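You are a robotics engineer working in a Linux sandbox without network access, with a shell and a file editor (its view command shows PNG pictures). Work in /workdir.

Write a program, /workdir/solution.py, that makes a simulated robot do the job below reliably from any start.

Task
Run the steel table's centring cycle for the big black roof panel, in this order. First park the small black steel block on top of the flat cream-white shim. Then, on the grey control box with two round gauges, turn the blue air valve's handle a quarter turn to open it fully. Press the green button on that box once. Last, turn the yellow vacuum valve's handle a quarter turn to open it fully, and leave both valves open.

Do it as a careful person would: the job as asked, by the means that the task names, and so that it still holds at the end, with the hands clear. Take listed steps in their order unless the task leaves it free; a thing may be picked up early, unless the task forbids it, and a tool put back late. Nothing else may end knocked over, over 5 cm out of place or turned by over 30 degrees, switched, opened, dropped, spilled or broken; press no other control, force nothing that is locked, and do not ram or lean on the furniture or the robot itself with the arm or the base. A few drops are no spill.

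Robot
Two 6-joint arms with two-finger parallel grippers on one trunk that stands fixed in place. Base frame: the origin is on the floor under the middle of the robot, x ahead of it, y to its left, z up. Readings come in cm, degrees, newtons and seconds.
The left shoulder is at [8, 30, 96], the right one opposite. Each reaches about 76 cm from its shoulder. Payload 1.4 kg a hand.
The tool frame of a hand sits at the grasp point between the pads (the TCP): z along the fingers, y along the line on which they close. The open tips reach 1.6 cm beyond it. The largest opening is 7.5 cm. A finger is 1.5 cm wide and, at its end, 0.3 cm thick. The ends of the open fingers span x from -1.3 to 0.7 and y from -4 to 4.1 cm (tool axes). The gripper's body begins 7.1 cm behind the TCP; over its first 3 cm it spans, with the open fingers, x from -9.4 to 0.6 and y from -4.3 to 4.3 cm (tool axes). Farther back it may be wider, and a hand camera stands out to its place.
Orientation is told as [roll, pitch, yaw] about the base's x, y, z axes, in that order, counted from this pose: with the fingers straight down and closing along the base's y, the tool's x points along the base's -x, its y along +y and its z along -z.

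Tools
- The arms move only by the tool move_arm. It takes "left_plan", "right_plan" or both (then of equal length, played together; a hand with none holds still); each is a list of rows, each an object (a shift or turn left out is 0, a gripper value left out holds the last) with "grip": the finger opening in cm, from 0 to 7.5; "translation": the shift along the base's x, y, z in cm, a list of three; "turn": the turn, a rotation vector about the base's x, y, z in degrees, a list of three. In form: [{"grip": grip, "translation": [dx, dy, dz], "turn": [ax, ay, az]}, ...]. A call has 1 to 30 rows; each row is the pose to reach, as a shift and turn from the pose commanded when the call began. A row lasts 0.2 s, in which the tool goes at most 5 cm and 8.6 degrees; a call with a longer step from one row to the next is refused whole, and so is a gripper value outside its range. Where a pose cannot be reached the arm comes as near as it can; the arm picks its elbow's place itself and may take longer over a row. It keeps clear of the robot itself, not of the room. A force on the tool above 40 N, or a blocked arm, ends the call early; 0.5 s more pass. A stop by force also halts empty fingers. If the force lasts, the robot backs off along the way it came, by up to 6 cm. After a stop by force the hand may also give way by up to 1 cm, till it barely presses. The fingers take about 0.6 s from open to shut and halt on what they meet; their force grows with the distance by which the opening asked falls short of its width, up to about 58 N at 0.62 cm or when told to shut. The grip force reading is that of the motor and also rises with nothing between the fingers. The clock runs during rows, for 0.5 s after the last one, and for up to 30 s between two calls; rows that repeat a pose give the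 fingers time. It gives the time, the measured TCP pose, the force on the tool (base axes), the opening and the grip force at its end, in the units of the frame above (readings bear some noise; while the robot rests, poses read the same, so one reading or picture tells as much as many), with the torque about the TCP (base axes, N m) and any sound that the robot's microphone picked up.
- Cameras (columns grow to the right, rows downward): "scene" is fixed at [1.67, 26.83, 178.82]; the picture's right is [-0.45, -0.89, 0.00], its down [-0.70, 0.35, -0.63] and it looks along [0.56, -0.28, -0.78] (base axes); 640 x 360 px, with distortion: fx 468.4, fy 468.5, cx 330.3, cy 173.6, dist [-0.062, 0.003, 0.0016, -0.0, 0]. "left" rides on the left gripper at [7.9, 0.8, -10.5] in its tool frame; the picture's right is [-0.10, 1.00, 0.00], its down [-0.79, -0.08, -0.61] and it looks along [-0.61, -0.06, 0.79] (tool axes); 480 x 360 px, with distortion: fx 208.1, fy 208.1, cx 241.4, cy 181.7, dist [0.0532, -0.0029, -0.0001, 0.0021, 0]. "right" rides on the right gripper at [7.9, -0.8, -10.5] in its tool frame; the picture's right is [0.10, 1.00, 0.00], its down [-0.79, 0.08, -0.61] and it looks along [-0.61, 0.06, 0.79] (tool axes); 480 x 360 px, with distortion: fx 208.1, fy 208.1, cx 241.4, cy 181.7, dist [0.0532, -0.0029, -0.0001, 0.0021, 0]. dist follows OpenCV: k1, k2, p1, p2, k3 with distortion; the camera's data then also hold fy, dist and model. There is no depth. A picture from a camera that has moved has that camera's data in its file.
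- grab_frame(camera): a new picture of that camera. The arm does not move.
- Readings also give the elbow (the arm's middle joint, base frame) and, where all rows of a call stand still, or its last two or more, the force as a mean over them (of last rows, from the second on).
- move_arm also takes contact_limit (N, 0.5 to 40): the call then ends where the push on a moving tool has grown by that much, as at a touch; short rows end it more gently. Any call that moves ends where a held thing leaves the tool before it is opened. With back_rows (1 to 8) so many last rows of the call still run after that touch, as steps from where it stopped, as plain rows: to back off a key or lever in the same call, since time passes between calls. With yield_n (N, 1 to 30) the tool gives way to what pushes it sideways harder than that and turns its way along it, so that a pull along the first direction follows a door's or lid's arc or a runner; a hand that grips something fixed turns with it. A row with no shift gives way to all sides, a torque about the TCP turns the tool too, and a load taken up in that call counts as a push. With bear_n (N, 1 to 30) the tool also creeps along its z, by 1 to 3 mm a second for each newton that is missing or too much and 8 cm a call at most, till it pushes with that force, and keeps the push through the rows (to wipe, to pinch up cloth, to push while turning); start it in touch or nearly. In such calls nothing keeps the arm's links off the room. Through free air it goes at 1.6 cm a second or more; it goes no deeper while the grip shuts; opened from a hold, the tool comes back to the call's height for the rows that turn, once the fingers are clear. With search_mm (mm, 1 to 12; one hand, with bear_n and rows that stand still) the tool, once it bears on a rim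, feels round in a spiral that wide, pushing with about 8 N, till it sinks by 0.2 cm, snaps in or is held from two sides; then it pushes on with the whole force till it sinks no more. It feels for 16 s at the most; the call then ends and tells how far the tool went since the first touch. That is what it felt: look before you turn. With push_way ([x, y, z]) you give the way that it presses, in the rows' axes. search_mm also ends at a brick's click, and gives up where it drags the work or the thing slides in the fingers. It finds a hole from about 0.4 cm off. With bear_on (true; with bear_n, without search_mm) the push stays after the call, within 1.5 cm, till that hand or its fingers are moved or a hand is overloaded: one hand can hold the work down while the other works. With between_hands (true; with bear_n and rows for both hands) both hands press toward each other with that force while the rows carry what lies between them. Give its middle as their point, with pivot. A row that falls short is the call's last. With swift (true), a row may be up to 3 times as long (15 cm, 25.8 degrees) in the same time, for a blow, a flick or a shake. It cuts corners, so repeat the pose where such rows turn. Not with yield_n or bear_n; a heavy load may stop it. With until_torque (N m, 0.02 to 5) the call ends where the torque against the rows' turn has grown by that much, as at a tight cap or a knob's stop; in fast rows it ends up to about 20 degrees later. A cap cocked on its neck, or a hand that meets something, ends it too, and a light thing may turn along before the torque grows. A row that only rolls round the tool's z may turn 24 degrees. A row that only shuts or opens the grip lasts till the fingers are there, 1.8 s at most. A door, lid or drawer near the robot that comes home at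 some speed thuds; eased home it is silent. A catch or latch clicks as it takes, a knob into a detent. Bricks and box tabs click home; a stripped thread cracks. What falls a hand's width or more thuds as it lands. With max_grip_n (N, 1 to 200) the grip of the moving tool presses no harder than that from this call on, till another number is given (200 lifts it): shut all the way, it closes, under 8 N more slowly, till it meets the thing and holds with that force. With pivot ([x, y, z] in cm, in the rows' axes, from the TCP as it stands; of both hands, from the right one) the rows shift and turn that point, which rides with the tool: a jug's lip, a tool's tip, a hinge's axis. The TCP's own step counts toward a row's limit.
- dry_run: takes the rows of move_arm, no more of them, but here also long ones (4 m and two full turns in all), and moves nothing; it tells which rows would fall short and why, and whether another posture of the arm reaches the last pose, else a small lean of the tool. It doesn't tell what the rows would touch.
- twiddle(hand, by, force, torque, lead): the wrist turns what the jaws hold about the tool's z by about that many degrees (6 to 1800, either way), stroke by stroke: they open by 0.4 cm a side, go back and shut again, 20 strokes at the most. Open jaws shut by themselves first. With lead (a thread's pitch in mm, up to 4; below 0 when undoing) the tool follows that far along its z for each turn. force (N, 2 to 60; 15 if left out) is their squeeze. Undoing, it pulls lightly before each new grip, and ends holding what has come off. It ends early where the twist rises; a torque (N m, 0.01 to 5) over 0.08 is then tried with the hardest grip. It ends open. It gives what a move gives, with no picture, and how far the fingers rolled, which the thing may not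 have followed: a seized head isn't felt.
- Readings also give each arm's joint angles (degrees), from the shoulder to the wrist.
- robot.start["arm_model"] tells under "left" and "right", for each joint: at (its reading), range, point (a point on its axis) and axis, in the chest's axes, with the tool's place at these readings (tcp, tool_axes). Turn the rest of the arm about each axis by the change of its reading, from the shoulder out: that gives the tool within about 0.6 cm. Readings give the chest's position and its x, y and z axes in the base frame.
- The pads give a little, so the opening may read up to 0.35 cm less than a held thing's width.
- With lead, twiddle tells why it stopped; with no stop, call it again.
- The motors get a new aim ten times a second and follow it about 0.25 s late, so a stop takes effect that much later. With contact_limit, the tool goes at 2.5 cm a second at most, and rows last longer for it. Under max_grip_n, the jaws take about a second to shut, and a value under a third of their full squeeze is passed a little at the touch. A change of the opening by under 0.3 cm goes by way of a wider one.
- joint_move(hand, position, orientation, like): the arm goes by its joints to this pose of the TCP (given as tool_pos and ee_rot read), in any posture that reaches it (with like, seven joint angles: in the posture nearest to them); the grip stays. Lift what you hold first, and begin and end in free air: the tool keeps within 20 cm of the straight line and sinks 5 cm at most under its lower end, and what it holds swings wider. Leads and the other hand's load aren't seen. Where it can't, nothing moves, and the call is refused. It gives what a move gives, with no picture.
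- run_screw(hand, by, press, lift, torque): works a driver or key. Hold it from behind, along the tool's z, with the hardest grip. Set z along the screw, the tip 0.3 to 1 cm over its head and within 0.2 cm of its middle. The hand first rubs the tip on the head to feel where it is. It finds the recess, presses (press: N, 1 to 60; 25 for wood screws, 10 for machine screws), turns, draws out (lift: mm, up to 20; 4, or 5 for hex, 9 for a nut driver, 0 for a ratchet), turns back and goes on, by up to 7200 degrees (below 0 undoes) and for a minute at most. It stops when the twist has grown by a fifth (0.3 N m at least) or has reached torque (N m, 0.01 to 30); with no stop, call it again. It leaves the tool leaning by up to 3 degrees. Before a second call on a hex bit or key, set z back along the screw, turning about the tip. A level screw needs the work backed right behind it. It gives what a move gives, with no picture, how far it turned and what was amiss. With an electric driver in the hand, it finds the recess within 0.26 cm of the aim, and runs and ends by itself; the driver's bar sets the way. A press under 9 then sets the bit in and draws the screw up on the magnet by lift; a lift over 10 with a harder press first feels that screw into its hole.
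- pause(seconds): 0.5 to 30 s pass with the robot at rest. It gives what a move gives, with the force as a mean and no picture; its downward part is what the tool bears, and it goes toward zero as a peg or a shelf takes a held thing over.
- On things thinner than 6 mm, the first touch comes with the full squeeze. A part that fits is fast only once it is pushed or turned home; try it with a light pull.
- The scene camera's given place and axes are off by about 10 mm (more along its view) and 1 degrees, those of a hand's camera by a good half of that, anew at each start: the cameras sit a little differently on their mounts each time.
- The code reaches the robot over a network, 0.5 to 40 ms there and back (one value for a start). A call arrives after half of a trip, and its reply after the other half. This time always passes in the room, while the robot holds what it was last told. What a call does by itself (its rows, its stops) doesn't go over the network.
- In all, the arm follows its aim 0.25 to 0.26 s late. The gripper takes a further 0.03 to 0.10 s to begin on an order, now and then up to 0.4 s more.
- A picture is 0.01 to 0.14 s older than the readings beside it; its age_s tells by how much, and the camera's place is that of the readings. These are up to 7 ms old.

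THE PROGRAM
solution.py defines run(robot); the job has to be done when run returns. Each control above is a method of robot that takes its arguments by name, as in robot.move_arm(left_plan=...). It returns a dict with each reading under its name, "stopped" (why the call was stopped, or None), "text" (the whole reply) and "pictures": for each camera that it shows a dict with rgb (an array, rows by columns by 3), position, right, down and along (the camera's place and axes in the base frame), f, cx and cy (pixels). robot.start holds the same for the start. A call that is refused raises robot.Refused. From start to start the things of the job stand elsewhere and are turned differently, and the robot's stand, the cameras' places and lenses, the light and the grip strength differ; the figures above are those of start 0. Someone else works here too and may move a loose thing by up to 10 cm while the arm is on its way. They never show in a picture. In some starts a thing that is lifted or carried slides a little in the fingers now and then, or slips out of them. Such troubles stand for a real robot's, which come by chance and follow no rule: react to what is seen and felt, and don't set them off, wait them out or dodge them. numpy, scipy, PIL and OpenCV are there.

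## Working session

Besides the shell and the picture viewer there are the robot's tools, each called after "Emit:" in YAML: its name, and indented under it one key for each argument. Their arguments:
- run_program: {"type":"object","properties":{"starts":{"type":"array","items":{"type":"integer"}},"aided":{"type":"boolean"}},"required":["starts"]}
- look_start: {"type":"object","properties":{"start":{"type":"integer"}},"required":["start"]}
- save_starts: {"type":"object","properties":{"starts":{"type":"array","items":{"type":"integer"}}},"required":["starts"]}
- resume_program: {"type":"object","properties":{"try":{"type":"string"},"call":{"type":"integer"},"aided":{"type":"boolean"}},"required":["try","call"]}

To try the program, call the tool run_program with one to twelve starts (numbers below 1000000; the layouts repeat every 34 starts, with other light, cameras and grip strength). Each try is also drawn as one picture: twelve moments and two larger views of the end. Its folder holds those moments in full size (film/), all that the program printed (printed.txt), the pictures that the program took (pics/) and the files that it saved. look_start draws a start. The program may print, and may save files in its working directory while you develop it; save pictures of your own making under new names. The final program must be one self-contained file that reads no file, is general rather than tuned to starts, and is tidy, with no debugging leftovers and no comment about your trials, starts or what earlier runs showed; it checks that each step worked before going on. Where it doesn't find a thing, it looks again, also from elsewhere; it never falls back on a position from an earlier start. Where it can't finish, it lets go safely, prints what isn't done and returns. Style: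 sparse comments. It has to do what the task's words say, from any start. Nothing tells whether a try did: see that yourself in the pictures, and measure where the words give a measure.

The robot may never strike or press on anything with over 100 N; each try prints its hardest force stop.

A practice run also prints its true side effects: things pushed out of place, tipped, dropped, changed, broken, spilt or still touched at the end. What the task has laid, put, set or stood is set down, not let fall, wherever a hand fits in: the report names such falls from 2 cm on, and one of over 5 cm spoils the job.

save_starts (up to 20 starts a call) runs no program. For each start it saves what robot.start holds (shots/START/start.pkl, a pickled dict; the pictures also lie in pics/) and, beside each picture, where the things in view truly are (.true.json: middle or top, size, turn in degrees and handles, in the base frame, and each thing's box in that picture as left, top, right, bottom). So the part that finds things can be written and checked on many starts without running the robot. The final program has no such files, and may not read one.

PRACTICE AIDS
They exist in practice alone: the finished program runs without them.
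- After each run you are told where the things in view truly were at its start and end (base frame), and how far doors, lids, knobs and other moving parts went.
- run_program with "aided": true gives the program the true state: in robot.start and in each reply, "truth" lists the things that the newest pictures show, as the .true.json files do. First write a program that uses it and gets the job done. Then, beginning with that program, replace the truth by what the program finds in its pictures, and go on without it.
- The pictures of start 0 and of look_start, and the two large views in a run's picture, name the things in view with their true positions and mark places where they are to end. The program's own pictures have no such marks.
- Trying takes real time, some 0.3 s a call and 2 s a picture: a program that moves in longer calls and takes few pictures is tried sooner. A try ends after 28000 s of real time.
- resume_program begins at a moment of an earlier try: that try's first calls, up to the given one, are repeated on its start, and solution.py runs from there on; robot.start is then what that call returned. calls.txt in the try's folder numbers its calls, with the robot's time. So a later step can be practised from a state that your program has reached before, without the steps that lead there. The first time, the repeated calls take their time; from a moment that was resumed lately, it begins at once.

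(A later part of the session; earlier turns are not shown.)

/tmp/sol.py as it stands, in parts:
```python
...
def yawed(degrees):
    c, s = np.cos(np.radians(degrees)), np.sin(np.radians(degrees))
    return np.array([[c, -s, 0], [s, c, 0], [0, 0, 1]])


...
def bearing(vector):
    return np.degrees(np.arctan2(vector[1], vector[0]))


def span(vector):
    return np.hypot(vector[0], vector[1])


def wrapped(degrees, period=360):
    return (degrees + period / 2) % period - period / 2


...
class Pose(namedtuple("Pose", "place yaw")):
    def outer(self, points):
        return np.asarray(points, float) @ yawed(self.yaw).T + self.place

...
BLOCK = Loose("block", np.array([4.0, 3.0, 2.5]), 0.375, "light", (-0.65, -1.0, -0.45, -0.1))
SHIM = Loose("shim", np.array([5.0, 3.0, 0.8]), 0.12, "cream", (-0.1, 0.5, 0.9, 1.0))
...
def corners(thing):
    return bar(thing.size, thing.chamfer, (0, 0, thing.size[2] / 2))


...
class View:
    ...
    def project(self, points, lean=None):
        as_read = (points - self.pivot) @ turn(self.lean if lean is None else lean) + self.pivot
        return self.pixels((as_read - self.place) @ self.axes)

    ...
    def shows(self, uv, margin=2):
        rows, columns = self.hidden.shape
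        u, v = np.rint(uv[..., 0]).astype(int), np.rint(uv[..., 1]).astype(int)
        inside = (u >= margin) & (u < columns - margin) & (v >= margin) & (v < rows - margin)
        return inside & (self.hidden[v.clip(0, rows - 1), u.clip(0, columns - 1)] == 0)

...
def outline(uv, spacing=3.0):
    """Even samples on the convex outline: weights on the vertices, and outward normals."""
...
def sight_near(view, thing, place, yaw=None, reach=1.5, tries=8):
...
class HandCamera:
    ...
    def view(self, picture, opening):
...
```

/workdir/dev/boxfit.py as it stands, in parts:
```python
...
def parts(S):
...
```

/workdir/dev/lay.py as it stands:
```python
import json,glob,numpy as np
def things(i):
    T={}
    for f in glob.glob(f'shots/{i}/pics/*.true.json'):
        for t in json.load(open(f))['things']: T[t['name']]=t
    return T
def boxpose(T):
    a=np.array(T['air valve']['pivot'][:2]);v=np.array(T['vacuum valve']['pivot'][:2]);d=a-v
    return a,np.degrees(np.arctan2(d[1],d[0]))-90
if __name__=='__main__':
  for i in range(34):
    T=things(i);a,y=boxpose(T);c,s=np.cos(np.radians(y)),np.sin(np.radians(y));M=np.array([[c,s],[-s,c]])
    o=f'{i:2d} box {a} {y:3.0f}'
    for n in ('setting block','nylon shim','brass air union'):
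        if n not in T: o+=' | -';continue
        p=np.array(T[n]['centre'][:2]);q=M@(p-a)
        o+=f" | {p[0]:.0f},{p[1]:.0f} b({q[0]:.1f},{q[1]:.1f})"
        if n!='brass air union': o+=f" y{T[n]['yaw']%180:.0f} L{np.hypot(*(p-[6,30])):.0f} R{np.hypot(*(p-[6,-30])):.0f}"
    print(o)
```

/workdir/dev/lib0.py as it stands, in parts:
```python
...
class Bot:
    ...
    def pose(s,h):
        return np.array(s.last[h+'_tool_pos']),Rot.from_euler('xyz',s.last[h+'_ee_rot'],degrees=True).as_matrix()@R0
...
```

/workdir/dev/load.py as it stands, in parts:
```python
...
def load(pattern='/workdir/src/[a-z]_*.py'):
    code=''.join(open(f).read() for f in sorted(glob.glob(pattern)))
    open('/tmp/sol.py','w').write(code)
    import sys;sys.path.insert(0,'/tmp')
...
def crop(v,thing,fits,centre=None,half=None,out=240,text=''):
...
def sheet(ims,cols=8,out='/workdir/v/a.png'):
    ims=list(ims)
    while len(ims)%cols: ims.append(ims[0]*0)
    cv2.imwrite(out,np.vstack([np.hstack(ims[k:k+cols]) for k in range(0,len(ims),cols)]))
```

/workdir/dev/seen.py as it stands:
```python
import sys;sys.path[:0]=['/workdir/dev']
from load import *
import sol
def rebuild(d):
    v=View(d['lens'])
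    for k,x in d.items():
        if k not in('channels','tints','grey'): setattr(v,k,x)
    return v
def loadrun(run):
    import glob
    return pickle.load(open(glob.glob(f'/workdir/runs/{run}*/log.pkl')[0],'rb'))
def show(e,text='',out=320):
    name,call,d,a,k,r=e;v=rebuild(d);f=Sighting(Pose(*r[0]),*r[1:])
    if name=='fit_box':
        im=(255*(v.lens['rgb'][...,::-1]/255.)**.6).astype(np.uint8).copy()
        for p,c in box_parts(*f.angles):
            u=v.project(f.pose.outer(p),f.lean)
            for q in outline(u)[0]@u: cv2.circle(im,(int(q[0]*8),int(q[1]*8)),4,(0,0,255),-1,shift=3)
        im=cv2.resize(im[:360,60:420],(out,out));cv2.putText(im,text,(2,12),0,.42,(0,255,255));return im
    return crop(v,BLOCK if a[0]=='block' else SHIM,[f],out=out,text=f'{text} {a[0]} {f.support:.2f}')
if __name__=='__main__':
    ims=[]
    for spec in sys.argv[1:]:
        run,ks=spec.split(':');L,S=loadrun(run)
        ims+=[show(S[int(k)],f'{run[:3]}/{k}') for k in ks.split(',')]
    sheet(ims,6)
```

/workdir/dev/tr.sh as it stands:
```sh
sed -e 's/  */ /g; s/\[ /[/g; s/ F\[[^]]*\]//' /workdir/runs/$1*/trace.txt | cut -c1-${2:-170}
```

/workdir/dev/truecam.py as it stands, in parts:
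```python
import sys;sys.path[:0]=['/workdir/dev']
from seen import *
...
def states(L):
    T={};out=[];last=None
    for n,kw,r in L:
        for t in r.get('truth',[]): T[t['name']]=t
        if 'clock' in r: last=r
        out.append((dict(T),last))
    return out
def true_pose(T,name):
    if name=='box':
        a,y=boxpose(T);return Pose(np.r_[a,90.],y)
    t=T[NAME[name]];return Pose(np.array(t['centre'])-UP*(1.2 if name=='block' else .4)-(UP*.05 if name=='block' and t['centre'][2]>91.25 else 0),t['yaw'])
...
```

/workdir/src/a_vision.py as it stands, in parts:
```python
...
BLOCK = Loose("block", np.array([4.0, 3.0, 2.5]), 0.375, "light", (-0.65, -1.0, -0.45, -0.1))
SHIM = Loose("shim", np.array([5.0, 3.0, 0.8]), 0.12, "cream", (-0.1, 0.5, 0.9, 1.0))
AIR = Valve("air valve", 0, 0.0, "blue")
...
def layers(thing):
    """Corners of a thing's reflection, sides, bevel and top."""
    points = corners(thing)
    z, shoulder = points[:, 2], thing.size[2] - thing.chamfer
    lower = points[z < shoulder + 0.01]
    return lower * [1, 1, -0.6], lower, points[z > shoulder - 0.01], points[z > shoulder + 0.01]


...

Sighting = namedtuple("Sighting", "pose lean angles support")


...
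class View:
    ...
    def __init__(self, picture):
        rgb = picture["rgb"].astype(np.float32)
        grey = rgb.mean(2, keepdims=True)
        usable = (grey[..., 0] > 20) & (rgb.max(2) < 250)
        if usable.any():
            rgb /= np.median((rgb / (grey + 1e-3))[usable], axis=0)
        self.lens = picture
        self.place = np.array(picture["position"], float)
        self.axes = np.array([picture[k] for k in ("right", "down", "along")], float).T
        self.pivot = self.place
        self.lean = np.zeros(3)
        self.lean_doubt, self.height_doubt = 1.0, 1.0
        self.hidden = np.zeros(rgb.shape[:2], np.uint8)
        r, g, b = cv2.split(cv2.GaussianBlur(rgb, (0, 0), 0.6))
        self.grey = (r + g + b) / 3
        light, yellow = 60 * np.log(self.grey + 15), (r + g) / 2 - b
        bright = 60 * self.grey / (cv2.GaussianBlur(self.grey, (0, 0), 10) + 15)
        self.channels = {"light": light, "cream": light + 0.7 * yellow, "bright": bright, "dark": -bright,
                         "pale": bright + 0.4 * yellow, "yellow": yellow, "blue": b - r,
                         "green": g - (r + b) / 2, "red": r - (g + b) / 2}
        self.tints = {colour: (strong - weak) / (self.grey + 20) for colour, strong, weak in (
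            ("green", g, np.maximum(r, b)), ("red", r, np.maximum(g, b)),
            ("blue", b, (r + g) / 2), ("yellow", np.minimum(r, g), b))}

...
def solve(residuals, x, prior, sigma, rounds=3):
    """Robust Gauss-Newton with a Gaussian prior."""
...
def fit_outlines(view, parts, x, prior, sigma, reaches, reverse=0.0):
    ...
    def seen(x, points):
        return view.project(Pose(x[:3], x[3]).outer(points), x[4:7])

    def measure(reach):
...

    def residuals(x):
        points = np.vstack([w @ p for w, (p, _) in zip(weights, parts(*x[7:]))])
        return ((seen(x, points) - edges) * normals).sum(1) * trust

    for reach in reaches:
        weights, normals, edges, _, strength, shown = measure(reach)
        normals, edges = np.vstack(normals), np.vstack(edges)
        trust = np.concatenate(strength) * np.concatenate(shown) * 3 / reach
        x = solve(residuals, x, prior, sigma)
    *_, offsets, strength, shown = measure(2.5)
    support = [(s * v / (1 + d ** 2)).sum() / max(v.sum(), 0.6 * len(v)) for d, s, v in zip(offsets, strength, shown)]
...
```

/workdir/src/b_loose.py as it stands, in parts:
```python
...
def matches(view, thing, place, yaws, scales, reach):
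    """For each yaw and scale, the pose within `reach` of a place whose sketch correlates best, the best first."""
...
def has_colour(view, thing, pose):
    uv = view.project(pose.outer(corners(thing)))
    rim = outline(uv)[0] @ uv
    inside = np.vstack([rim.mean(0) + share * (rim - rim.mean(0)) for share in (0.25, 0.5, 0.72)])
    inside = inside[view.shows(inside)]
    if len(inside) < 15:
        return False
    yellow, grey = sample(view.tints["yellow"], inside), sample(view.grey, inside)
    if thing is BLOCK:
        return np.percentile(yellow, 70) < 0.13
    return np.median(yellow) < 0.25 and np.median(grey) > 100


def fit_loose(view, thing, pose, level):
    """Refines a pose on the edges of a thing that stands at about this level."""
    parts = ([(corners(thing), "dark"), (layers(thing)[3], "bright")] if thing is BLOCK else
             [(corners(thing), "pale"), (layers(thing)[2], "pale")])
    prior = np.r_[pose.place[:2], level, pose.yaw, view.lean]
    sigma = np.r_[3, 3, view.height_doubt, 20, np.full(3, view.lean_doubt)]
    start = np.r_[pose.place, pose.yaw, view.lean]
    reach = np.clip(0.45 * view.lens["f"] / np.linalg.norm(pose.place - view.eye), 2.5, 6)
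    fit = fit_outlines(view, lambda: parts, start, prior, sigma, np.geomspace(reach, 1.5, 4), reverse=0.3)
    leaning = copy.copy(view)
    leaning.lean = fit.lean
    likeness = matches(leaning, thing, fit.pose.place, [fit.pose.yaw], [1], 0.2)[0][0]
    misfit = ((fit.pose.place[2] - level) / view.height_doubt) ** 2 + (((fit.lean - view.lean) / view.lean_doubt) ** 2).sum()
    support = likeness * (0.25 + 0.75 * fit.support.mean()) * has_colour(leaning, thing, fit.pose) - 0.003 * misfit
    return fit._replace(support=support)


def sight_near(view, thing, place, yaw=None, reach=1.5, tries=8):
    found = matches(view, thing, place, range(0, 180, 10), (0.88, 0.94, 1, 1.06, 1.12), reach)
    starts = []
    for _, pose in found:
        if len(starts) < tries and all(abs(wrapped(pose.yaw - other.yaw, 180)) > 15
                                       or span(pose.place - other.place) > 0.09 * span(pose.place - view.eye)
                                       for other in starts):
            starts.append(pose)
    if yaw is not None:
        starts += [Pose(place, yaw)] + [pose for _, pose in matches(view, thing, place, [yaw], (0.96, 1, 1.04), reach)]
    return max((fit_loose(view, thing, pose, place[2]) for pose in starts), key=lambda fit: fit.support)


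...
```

View /workdir/v/a.png

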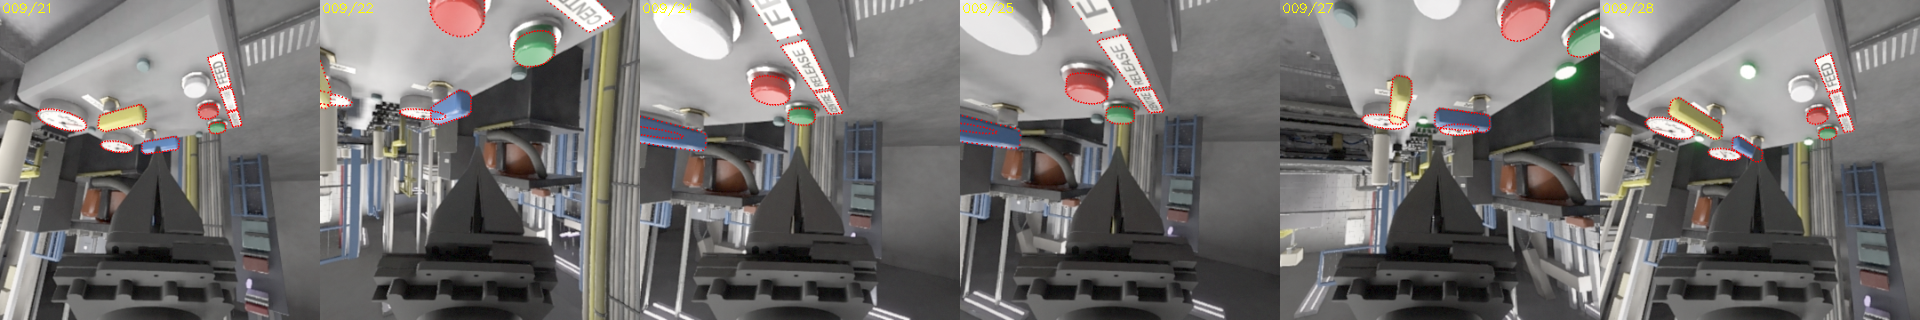

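```bash
cd /workdir && cat > dev/mkset.py <<'E'
"""Hand and scene pictures of logged runs with the things' true poses in that view's frame -> /tmp/set.pkl"""
import sys;sys.path[:0]=['/workdir/dev']
from truecam import *
import glob,os
def build(run):
    L,S=loadrun(run);ST=states(L);out=[];D={}
    for name,call,d,a,kw,r in S:
        if 'tool' not in d or name=='fit_box' or a[0]!='block': continue
        T,rep=ST[call];side=list(L[call][2]['pictures'])[0]
        if 2.5<rep[side+'_opening']<4.3 and r[3]>.45: D.setdefault(side,[]).append(true_pose(T,'block').place-r[0][0])
    done=set()
    for name,call,d,a,kw,r in S:
        if 'tool' not in d or name=='fit_box' or (call,a[0]) in done: continue
        T,rep=ST[call];side=list(L[call][2]['pictures'])[0]
        if side not in D: continue
        held=2.5<rep[side+'_opening']<4.3
        if a[0]=='block' and (held or T['setting block']['tilt']>5): continue
        done.add((call,a[0]));tp=true_pose(T,a[0]);tp=Pose(tp.place-np.median(D[side],0),tp.yaw)
        v=rebuild(d);uv=v.project(tp.outer(corners(SHIM if a[0]=='shim' else BLOCK)))
        if v.shows(outline(uv)[0]@uv).mean()<.6: continue
        if any(o[0]==run and o[2]==a[0] and np.linalg.norm(o[3]['place']-d['place'])<.5 for o in out): continue
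        out.append((run,call,a[0],d,tuple(tp),held))
    return out
if __name__=='__main__':
    A=pickle.load(open('/tmp/set.pkl','rb')) if os.path.exists('/tmp/set.pkl') else []
    for pat in sys.argv[1:]:
        for f in sorted(glob.glob(f'runs/{pat}*')):
            run=os.path.basename(f);A=[a for a in A if a[0]!=run]+build(run+'/')
    pickle.dump(A,open('/tmp/set.pkl','wb'));print(len(A),sum(a[2]=='shim' for a in A))
E
sed -i "s#glob.glob(f'/workdir/runs/{run}\*/log.pkl')#glob.glob(f'/workdir/runs/{run}log.pkl' if run.endswith('/') else f'/workdir/runs/{run}*/log.pkl')#" dev/seen.py
cat > dev/t_set.py <<'E'
import sys;sys.path[:0]=['/workdir/dev']
from seen import *
from multiprocessing import Pool
cv2.setNumThreads(1)
A=[a for a in pickle.load(open('/tmp/set.pkl','rb')) if a[2]==sys.argv[1] and (len(sys.argv)<3 or any(a[0].startswith(p) for p in sys.argv[2:]))]
def one(k):
    run,call,name,d,tp,held=A[k];v=rebuild(d);tp=Pose(*tp);th=BLOCK if name=='block' else SHIM
    rng=np.random.default_rng(k);t=time.time()
    f=sight_near(v,th,tp.place+np.r_[rng.uniform(-1.2,1.2,2),rng.uniform(-.3,.3)],tp.yaw+rng.uniform(-4,4))
    e=yawed(-bearing(tp.place-v.eye))@(f.pose.place-tp.place);dist=np.linalg.norm(tp.place-v.eye)
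    return e,wrapped(f.pose.yaw-tp.yaw,180),dist,f.support,time.time()-t,crop(v,th,[f],out=190,text=f'{k} {run[4:-1].replace("start","")}/{call} {e[0]:.1f} s{f.support:.2f}')
with Pool(2) as p: R=p.map(one,range(len(A)))
for lab,sel in (('near',lambda r:r[2]<27),('far',lambda r:r[2]>=27)):
    E=np.array([np.r_[r[0],r[1],r[3]] for r in R if sel(r)])
    if len(E): print(lab,len(E),'mean',E.mean(0),'sd',E.std(0),'max',np.abs(E).max(0),'min support',E[:,4].min().round(2))
print('time',np.mean([r[4] for r in R]))
order=sorted(range(len(R)),key=lambda k:-span(R[k][0])/(1 if R[k][2]<27 else 2)+R[k][3])[:30]
sheet([R[k][5] for k in order],10)
E
python3 dev/mkset.py 008 009 && export OMP_NUM_THREADS=1 && python3 dev/t_set.py block && python3 dev/t_set.py shim
```

```text
55 31
near 18 mean [ 0.15 -0.31 -0.12 -4.36  0.58] sd [ 0.62  0.47  0.3  19.4   0.11] max [ 1.73  1.25  0.69 80.02  0.76] min support 0.38
far 6 mean [ 0.15 -0.93 -0.31 -0.6   0.67] sd [0.38 0.38 0.33 2.02 0.03] max [0.71 1.4  0.71 4.06 0.7 ] min support 0.63
time 1.4967356224854786
near 23 mean [ 1.11 -0.09 -0.36 -0.87  0.5 ] sd [ 1.51  0.8   0.53 26.35  0.16] max [ 6.11  2.6   1.61 86.94  0.71] min support -0.0
far 8 mean [ 1.54 -0.49 -0.58 -3.25  0.54] sd [1.28 1.36 0.33 9.75 0.32] max [ 4.47  2.94  1.13 28.31  0.77] min support -0.0
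time 1.434030048308834
```

View /workdir/v/a.png

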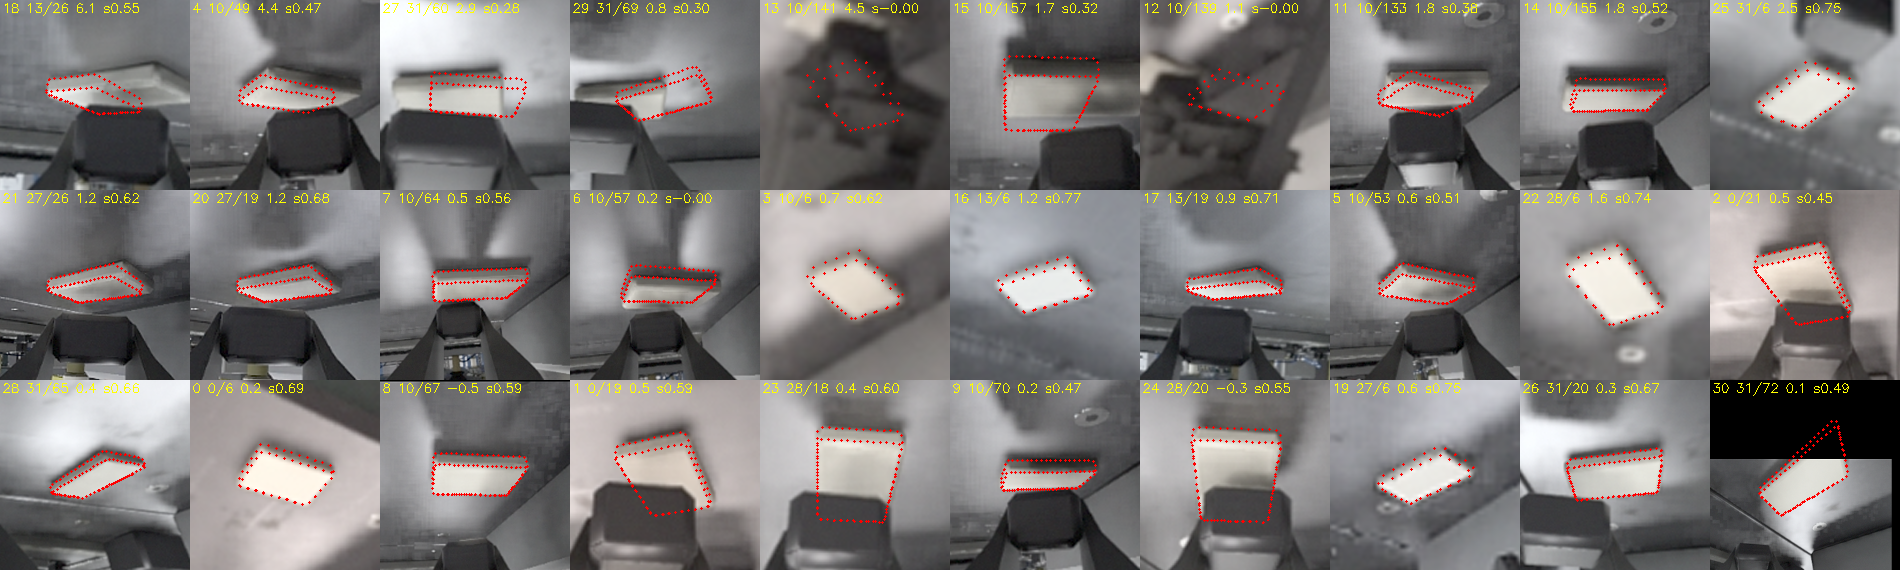

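```bash
cd /workdir && cat > /tmp/h.py <<'E'
import sys;sys.path[:0]=['/workdir/dev']
from seen import *
A=[a for a in pickle.load(open('/tmp/set.pkl','rb')) if a[2]=='shim']
rows=[[],[]]
for k in (18,4,27,11,21,2,24,25,22,3):
    run,call,name,d,tp,held=A[k];v=rebuild(d);tp=Pose(*tp)
    uv=v.project(tp.outer(corners(SHIM)));c=uv.mean(0);half=max(20,np.ptp(uv,axis=0).max()*.8);out=190
    s=out/2/half;M=np.array([[s,0,out/2-s*c[0]],[0,s,out/2-s*c[1]]])
    W=lambda im:cv2.warpAffine(im,M,(out,out),flags=cv2.INTER_CUBIC)
    rows[0].append(W(v.lens['rgb'][...,::-1].copy()))
    t=v.channels['yellow']/(v.grey+20)
    rows[1].append(cv2.cvtColor(W(np.clip(80+t*1500,0,255).astype(np.uint8)),cv2.COLOR_GRAY2BGR))
L,S=loadrun('009_start30')
sheet(rows[0]+rows[1],10)
E
python3 /tmp/h.py
```

```text
(no output)
```

View /workdir/v/a.png

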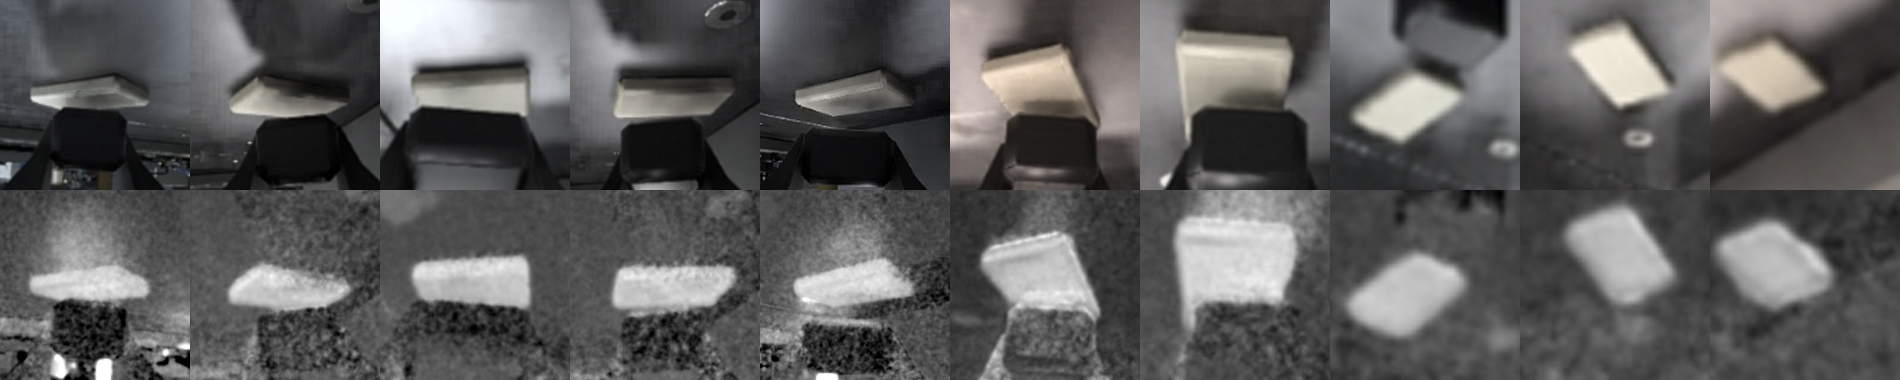

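```bash
cd /workdir && python3 - <<'E'
import re
p='src/a_vision.py';s=open(p).read()
s=s.replace('''"cream", (-0.1, 0.5, 0.9, 1.0))''','''"cream", (0.05, 0.7, 0.95, 1.0))''')
s=s.replace('''        self.channels = {"light": light, "cream": light + 0.7 * yellow, "bright": bright, "dark": -bright,
                         "pale": bright + 0.4 * yellow, "yellow": yellow, "blue": b - r,
''','''        cream = 400 * np.clip(yellow / (self.grey + 20), -0.02, 0.13) + 0.35 * light
        self.channels = {"light": light, "cream": cream, "bright": bright, "dark": -bright, "yellow": yellow, "blue": b - r,
''')
s=s.replace('''    def residuals(x):
        points = np.vstack([w @ p for w, (p, _) in zip(weights, parts(*x[7:]))])
        return ((seen(x, points) - edges) * normals).sum(1) * trust

    for reach in reaches:
        weights, normals, edges, _, strength, shown = measure(reach)
        normals, edges = np.vstack(normals), np.vstack(edges)
        trust = np.concatenate(strength) * np.concatenate(shown) * 3 / reach
        x = solve(residuals, x, prior, sigma)
''','''    def residuals(y):
        points = np.vstack([w @ p for w, (p, _) in zip(weights, parts(*y[7:count]))])
        return (((seen(y, points) - edges) * normals).sum(1) + y[count:][part]) * trust

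    # Blur makes each outline seem a little wider or narrower, so each has a margin that is fitted too.
    count, margins = len(x), np.zeros(len(parts(*x[7:])))
    for reach in reaches:
        weights, normals, edges, _, strength, shown = measure(reach)
        part = np.repeat(np.arange(len(margins)), [len(w) for w in weights])
        normals, edges = np.vstack(normals), np.vstack(edges)
        trust = np.concatenate(strength) * np.concatenate(shown) * 3 / reach
        x = solve(residuals, np.r_[x, margins], np.r_[prior, margins], np.r_[sigma, margins + BLUR])[:count]
''')
s=s.replace('''Sighting = namedtuple("Sighting", "pose lean angles support")''','''Sighting = namedtuple("Sighting", "pose lean angles support")
BLUR = 0.3''')
open(p,'w').write(s)
p='src/b_loose.py';s=open(p).read()
s=s.replace('''[(corners(thing), "pale"), (layers(thing)[2], "pale")])''','''[(corners(thing), "cream"), (layers(thing)[2], "bright")])''')
s=s.replace('''    found = matches(view, thing, place, range(0, 180, 10), (0.88, 0.94, 1, 1.06, 1.12), reach)
''','''    scales = 1 + np.linspace(-1, 1, 7) * min(3 / np.linalg.norm(place - view.eye), 0.2)
    found = matches(view, thing, place, range(0, 180, 10), scales, reach)
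''')
s=s.replace('''    return np.median(yellow) < 0.25 and np.median(grey) > 100''','''    return np.median(yellow) < 0.25 and np.percentile(grey, 80) > 40''')
open(p,'w').write(s)
E
export OMP_NUM_THREADS=1; python3 dev/t_set.py block && cp v/a.png v/b.png && python3 dev/t_set.py shim
```

```text
near 18 mean [ 0.29 -0.31 -0.21 -4.78  0.58] sd [ 0.64  0.5   0.37 18.64  0.11] max [ 2.41  1.23  1.28 78.8   0.75] min support 0.38
far 6 mean [ 0.12 -1.   -0.22 -0.2   0.66] sd [0.59 0.33 0.26 2.13 0.02] max [0.96 1.46 0.6  3.87 0.69] min support 0.63
time 1.726600428422292
near 23 mean [ 0.13 -0.08 -0.01 -0.4   0.68] sd [0.44 0.17 0.34 2.07 0.09] max [0.95 0.68 0.65 6.79 0.81] min support 0.42
far 8 mean [-0.42 -0.51 -0.27  4.38  0.67] sd [ 0.73  1.27  0.23 13.02  0.27] max [ 1.56  2.7   0.56 38.62  0.87] min support 0.13
time 1.7029320962967411
```

View /workdir/v/a.png

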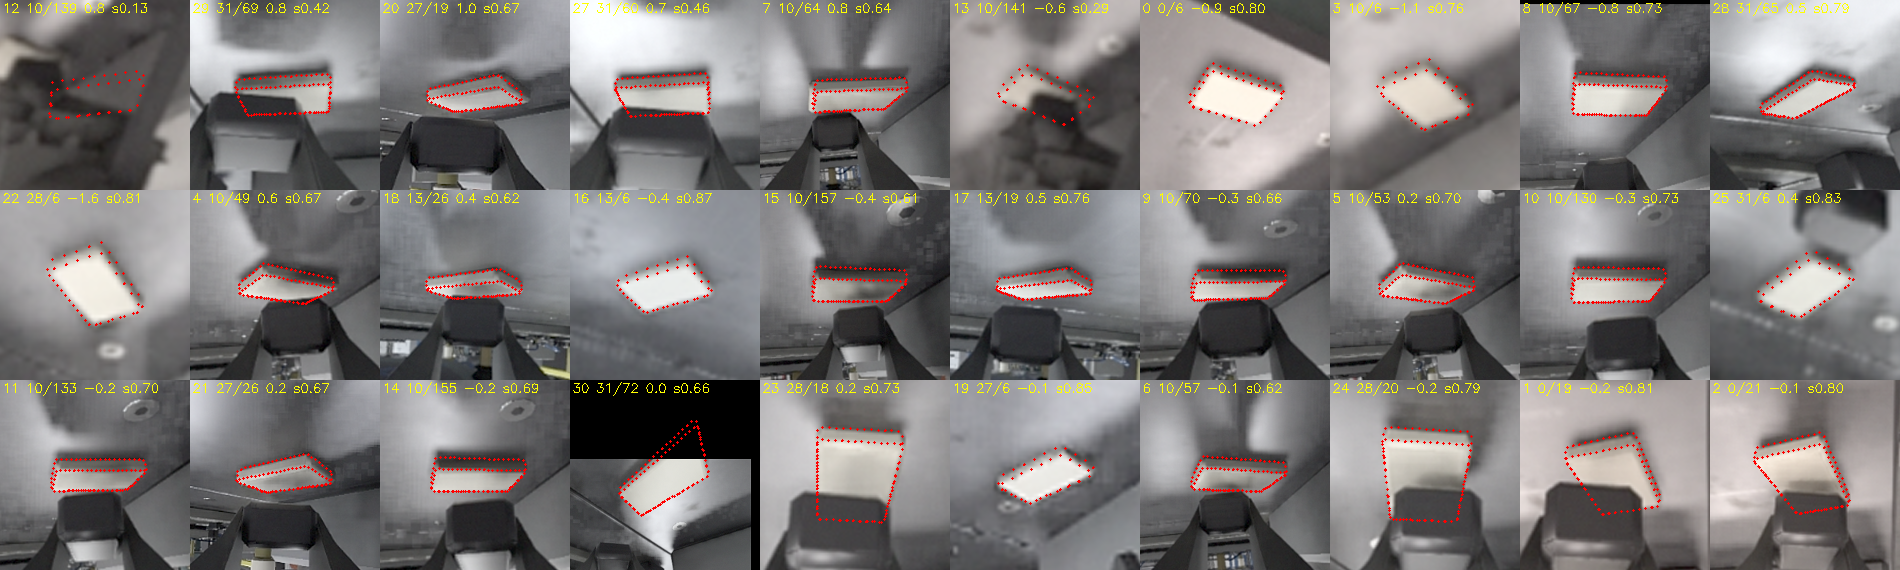

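View /workdir/v/b.png

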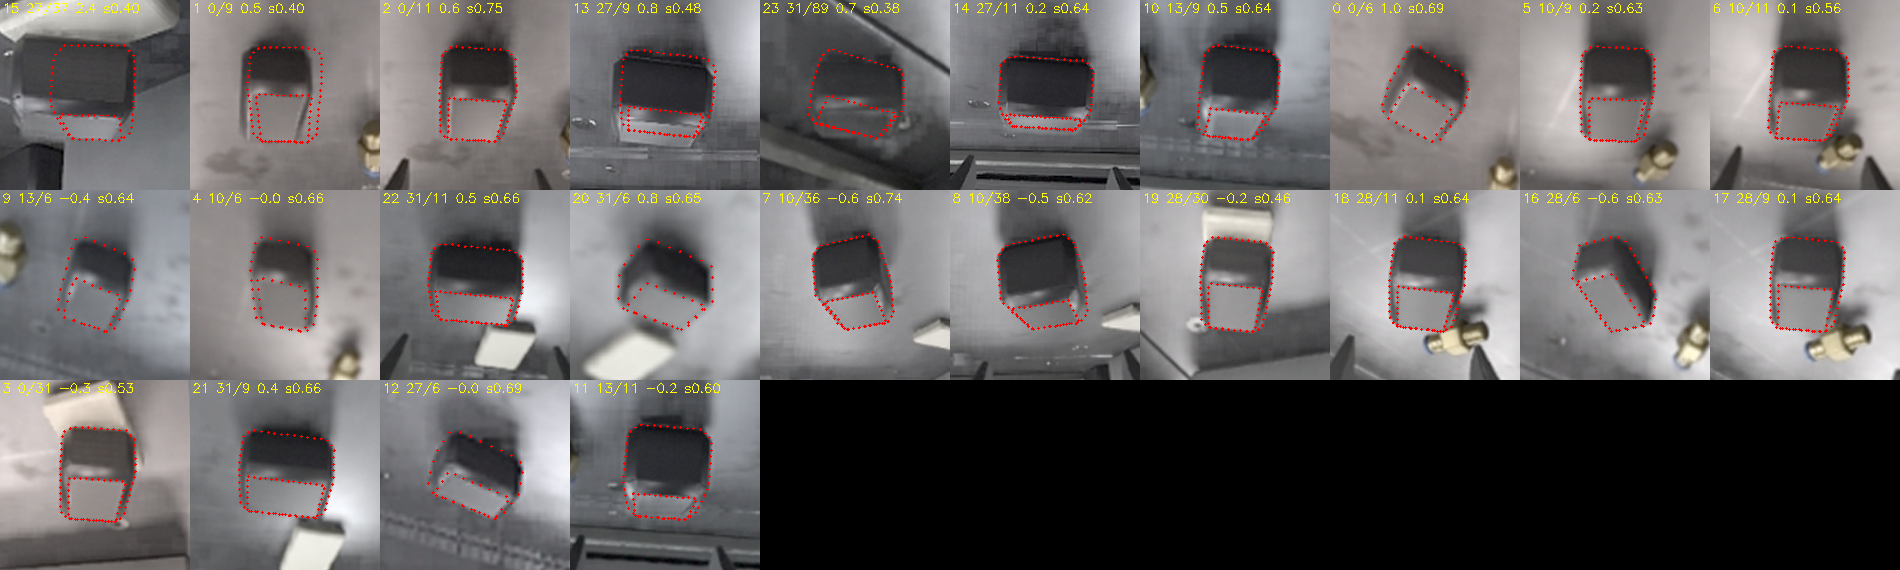

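```bash
cd /workdir && sh dev/tr.sh 009_start10 130 | grep "^[<>!]\|TRUTH nylon" | grep -v "check_hold\|> plan\|< hold\|< survey\|> recover\|< recover" | sed 's/clutter.*//; s/Hold(foot=array//' | head -50 | tr '\n' '|'; echo; sh dev/tr.sh 009_start10 130 | grep -B6 -A3 "TRUTH nylon" | sed 's/ rot\[[^]]*\]//' | sed -n '8,42p'
```

```text
 TRUTH nylon shim ([62.5, 8.7, 90.4], 72.0, 0)|> survey block shim|< plan right (([0.92, 0. , 1.66]), yaw=0, tilt=35), 0, False) |> pick right |< pick ([0.96, -0. , 1.83]), yaw=0, tilt=35)|> carry right |> set_down right |< set_down None|< carry False|< plan left (([0.88, 0. , 1.91]), yaw=0, tilt=50), -7, True) |< plan left (([0.81, 0. , 1.98]), yaw=0, tilt=47), -7, True) |> pick left |< pick ([0.64, -0. , 1.94]), yaw=0, tilt=47)|> carry left | TRUTH nylon shim ([62.5, 8.7, 90.5], 72.0, 3)| TRUTH nylon shim ([62.5, 8.7, 90.5], 71.0, 3)| TRUTH nylon shim ([62.5, 8.7, 90.4], 72.0, 0)| TRUTH nylon shim ([62.5, 8.7, 90.4], 71.0, 0)| TRUTH nylon shim ([62.5, 8.7, 90.4], 72.0, 0)| TRUTH nylon shim ([62.5, 8.7, 90.4], 72.0, 2)| TRUTH nylon shim ([62.5, 8.7, 90.4], 72.0, 0)| TRUTH nylon shim ([62.9, 8.6, 90.4], 75.0, 0)| TRUTH nylon shim ([61.9, 8.8, 90.4], 83.0, 0)| TRUTH nylon shim ([61.7, 8.8, 90.4], 84.0, 0)| TRUTH nylon shim ([60.8, 8.9, 90.4], 94.0, 0)|! carry no place to set the block down|> survey block|< plan left (([1.14, 0. , 1.34]), yaw=0, tilt=47), -7, True) |> pick left |< pick None|< plan left (([0.81, 0. , 1.98]), yaw=0, tilt=47), -7, True) |> pick left |< pick None|< plan left (([1.14, 0. , 1.34]), yaw=0, tilt=47), 0, True) |> pick left |> survey block|< pick None|< plan left (([1.14, 0. , 1.34]), yaw=0, tilt=47), -7, True) |> pick left |< pick None|< plan left (([0.81, 0. , 1.98]), yaw=0, tilt=47), 0, True) |> pick left | TRUTH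 nylon shim ([60.9, 8.9, 90.4], 94.0, 0)|< pick ([1.1 , 0. , 2.18]), yaw=0, tilt=47)|> carry left |> survey shim|> survey shim|> survey shim|! carry no place to set the block down| TRUTH nylon shim ([61.0, 8.9, 90.4], 94.0, 0)|
 see 18 shim [63.82 8.58 90.45] 73.6 lean [-1.1 3.25 0.95] [] 0.51
 see 19 shim [68.5 9.04 89.04] 73.0 lean [-1.62 2.28 0.94] [] 0.5
 see 20 shim [54.76 7.44 89.81] 25.9 lean [-0.15 3.2 1. ] [] 0.26
 see 21 shim [59.29 0.94 91.11] -0.6 lean [0.59 4.24 1.01] [] 0.18
 TRUTH setting block ([62.8, 9.0, 92.1], -159.0, 5)
 TRUTH nylon shim ([62.5, 8.7, 90.5], 72.0, 3)
 #50 l t103 pos[63.37 7.99 95.59] lag[0.25 0.27 0.51] sl0.0 o2.97 
 TRUTH setting block ([63.4, 8.9, 92.1], -159.0, 3)
 TRUTH nylon shim ([62.5, 8.7, 90.5], 71.0, 3)
 #51 l t104 pos[63.35 8.24 93.98] lag[0.27 0.02 1.13] sl0.4 o2.97 
 TRUTH setting block ([63.1, 9.0, 93.2], -159.0, 3)
 TRUTH nylon shim ([62.5, 8.7, 90.4], 72.0, 0)
 #52 l t105 pos[62.98 8.34 94.86] lag[0.64 -0.08 0.86] sl0.3 o2.97 
> check_hold left 
 see 22 block [63.96 8.73 93.15] 24.1 lean [0.45 -2.05 0.96] [] 0.56
--
 see 23 shim [63.78 8.35 90.95] 74.2 lean [-0.86 2.95 0.95] [] 0.51
 see 24 shim [67.82 7.88 89.56] 166.7 lean [-1.53 -0.29 0.93] [] 0.54
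 see 25 shim [63.1 1.23 90.21] 165.6 lean [0.71 3.22 1.03] [] 0.18
 TRUTH setting block ([62.9, 9.1, 93.9], -159.0, 3)
 #54 l t110 pos[62.92 8.35 95.46] lag[0.6 -0.06 0.86] sl0.1 o2.97 
 TRUTH setting block ([65.3, 7.6, 92.7], -176.0, 3)
 TRUTH nylon shim ([62.5, 8.7, 90.4], 71.0, 0)
 #55 l t111 pos[64.09 7.67 92.21] lag[0.9 -0.13 2.97] sl1.4 o2.97 
 TRUTH setting block ([64.7, 7.9, 92.3], -176.0, 5)
 TRUTH nylon shim ([62.5, 8.7, 90.4], 72.0, 0)
 #56 l t112 pos[64.24 7.61 93.89] lag[0.75 -0.07 2.29] sl1.2 o2.97 
> check_hold left 
 see 26 block [65.08 7.81 92.25] 11.1 lean [-1.08 3.2 0.81] [] 0.36
< hold [0.63 0. 1.89] -> [0.52 0. 1.73]
 see 27 shim [67.58 6.98 89.34] -15.1 lean [-1.51 0.65 0.96] [] 0.5
 see 28 shim [67.31 7.14 89.5 ] 160.9 lean [-0.73 -0.22 0.94] [] 0.44
 see 29 shim [60.71 5.23 91.27] 4.5 lean [1.82 4.35 1.06] [] 0.19
 see 30 shim [59.07 -0.15 90.35] 129.7 lean [0.08 3.43 0.98] [] 0.11
 TRUTH setting block ([65.4, 7.6, 91.9], -176.0, 5)
```

```bash
cd /workdir && cat > /tmp/h.py <<'E'
import sys;sys.path[:0]=['/workdir/dev']
from seen import *
L,S=loadrun('009_start10')
for k in range(42,58):
    n,kw,r=L[k]
    b=[t for t in r.get('truth',[]) if t['name']=='setting block']
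    if n=='move_arm': print(k,len(kw['left_plan']),np.array(kw['left_plan'][-1]['translation']),r['clock'],r['left_tool_pos'],r['left_joint angles'],b[0]['centre'] if b else '',list(r['pictures']),[x for x in r if 'reach' in x])
    else: print(k,n,b[0]['centre'] if b else '')
E
python3 /tmp/h.py
```

```text
42 2 [ 0.  0. -1.] 86.7 [52.32, -2.41, 95.16] [43.9, 56.9, 0.0, 33.7, 64.1, 133.2, 56.0] [55.5, -0.5, 91.2] [] []
43 5 [ 2.59  1.17 -2.56] 88.4 [54.82, -1.36, 94.18] [41.4, 58.1, 0.0, 34.9, 58.6, 133.3, 54.5] [55.5, -0.5, 91.2] [] []
44 2 [ 0.  0. -1.] 89.4 [54.82, -1.29, 92.45] [41.4, 58.3, 0.0, 38.1, 56.1, 133.4, 54.5] [55.5, -0.5, 91.2] [] []
45 4 [0. 0. 0.] 90.9 [54.84, -1.28, 92.44] [41.4, 58.2, 0.0, 38.3, 56.0, 133.4, 54.5] [55.5, -0.5, 91.3] [] []
46 6 [-3.35 -1.48  3.9 ] 92.6 [51.26, -2.57, 94.71] [44.7, 57.7, 0.0, 32.6, 67.5, 133.5, 58.8] [52.1, -1.6, 93.5] [] []
47 10 [ 9.65 10.6   0.41] 95.2 [60.58, 7.8, 95.86] [29.1, 52.8, 0.0, 41.3, 49.7, 124.4, 37.9] [61.1, 8.3, 94.6] [] []
48 2 [ 0.    0.   -0.74] 96.1 [60.52, 7.86, 94.6] [29.1, 53.0, 0.0, 43.5, 48.1, 124.2, 37.8] [61.0, 8.3, 93.3] [] []
49 grab_frame [61.0, 8.3, 93.3]
50 2 [ 2.4   0.44 -0.01] 103.4 [63.37, 7.99, 95.59] [27.5, 65.0, 0.0, 19.2, 57.3, 123.2, 36.3] [62.8, 9.0, 92.1] [] []
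51 2 [ 0.  0. -1.] 104.3 [63.35, 8.24, 93.98] [27.4, 62.5, 0.0, 27.6, 52.3, 123.7, 36.0] [63.4, 8.9, 92.1] [] []
52 2 [0.   0.   0.61] 105.3 [62.98, 8.34, 94.86] [27.4, 62.5, 0.0, 25.5, 54.9, 123.4, 36.0] [63.1, 9.0, 93.2] [] []
53 grab_frame [63.1, 9.0, 93.2]
54 1 [-0.09  0.04  0.6 ] 109.9 [62.92, 8.35, 95.46] [27.4, 63.2, 0.0, 22.5, 57.0, 123.3, 36.1] [62.9, 9.1, 93.9] [] []
55 3 [ 1.46 -0.76 -1.15] 111.3 [64.09, 7.67, 92.21] [25.3, 57.8, 0.0, 40.6, 39.6, 111.2, 20.0] [65.3, 7.6, 92.7] [] []
56 2 [0. 0. 1.] 112.2 [64.24, 7.61, 93.89] [25.3, 57.4, 0.0, 38.2, 41.3, 111.2, 20.0] [64.7, 7.9, 92.3] [] []
57 grab_frame [64.7, 7.9, 92.3]
```

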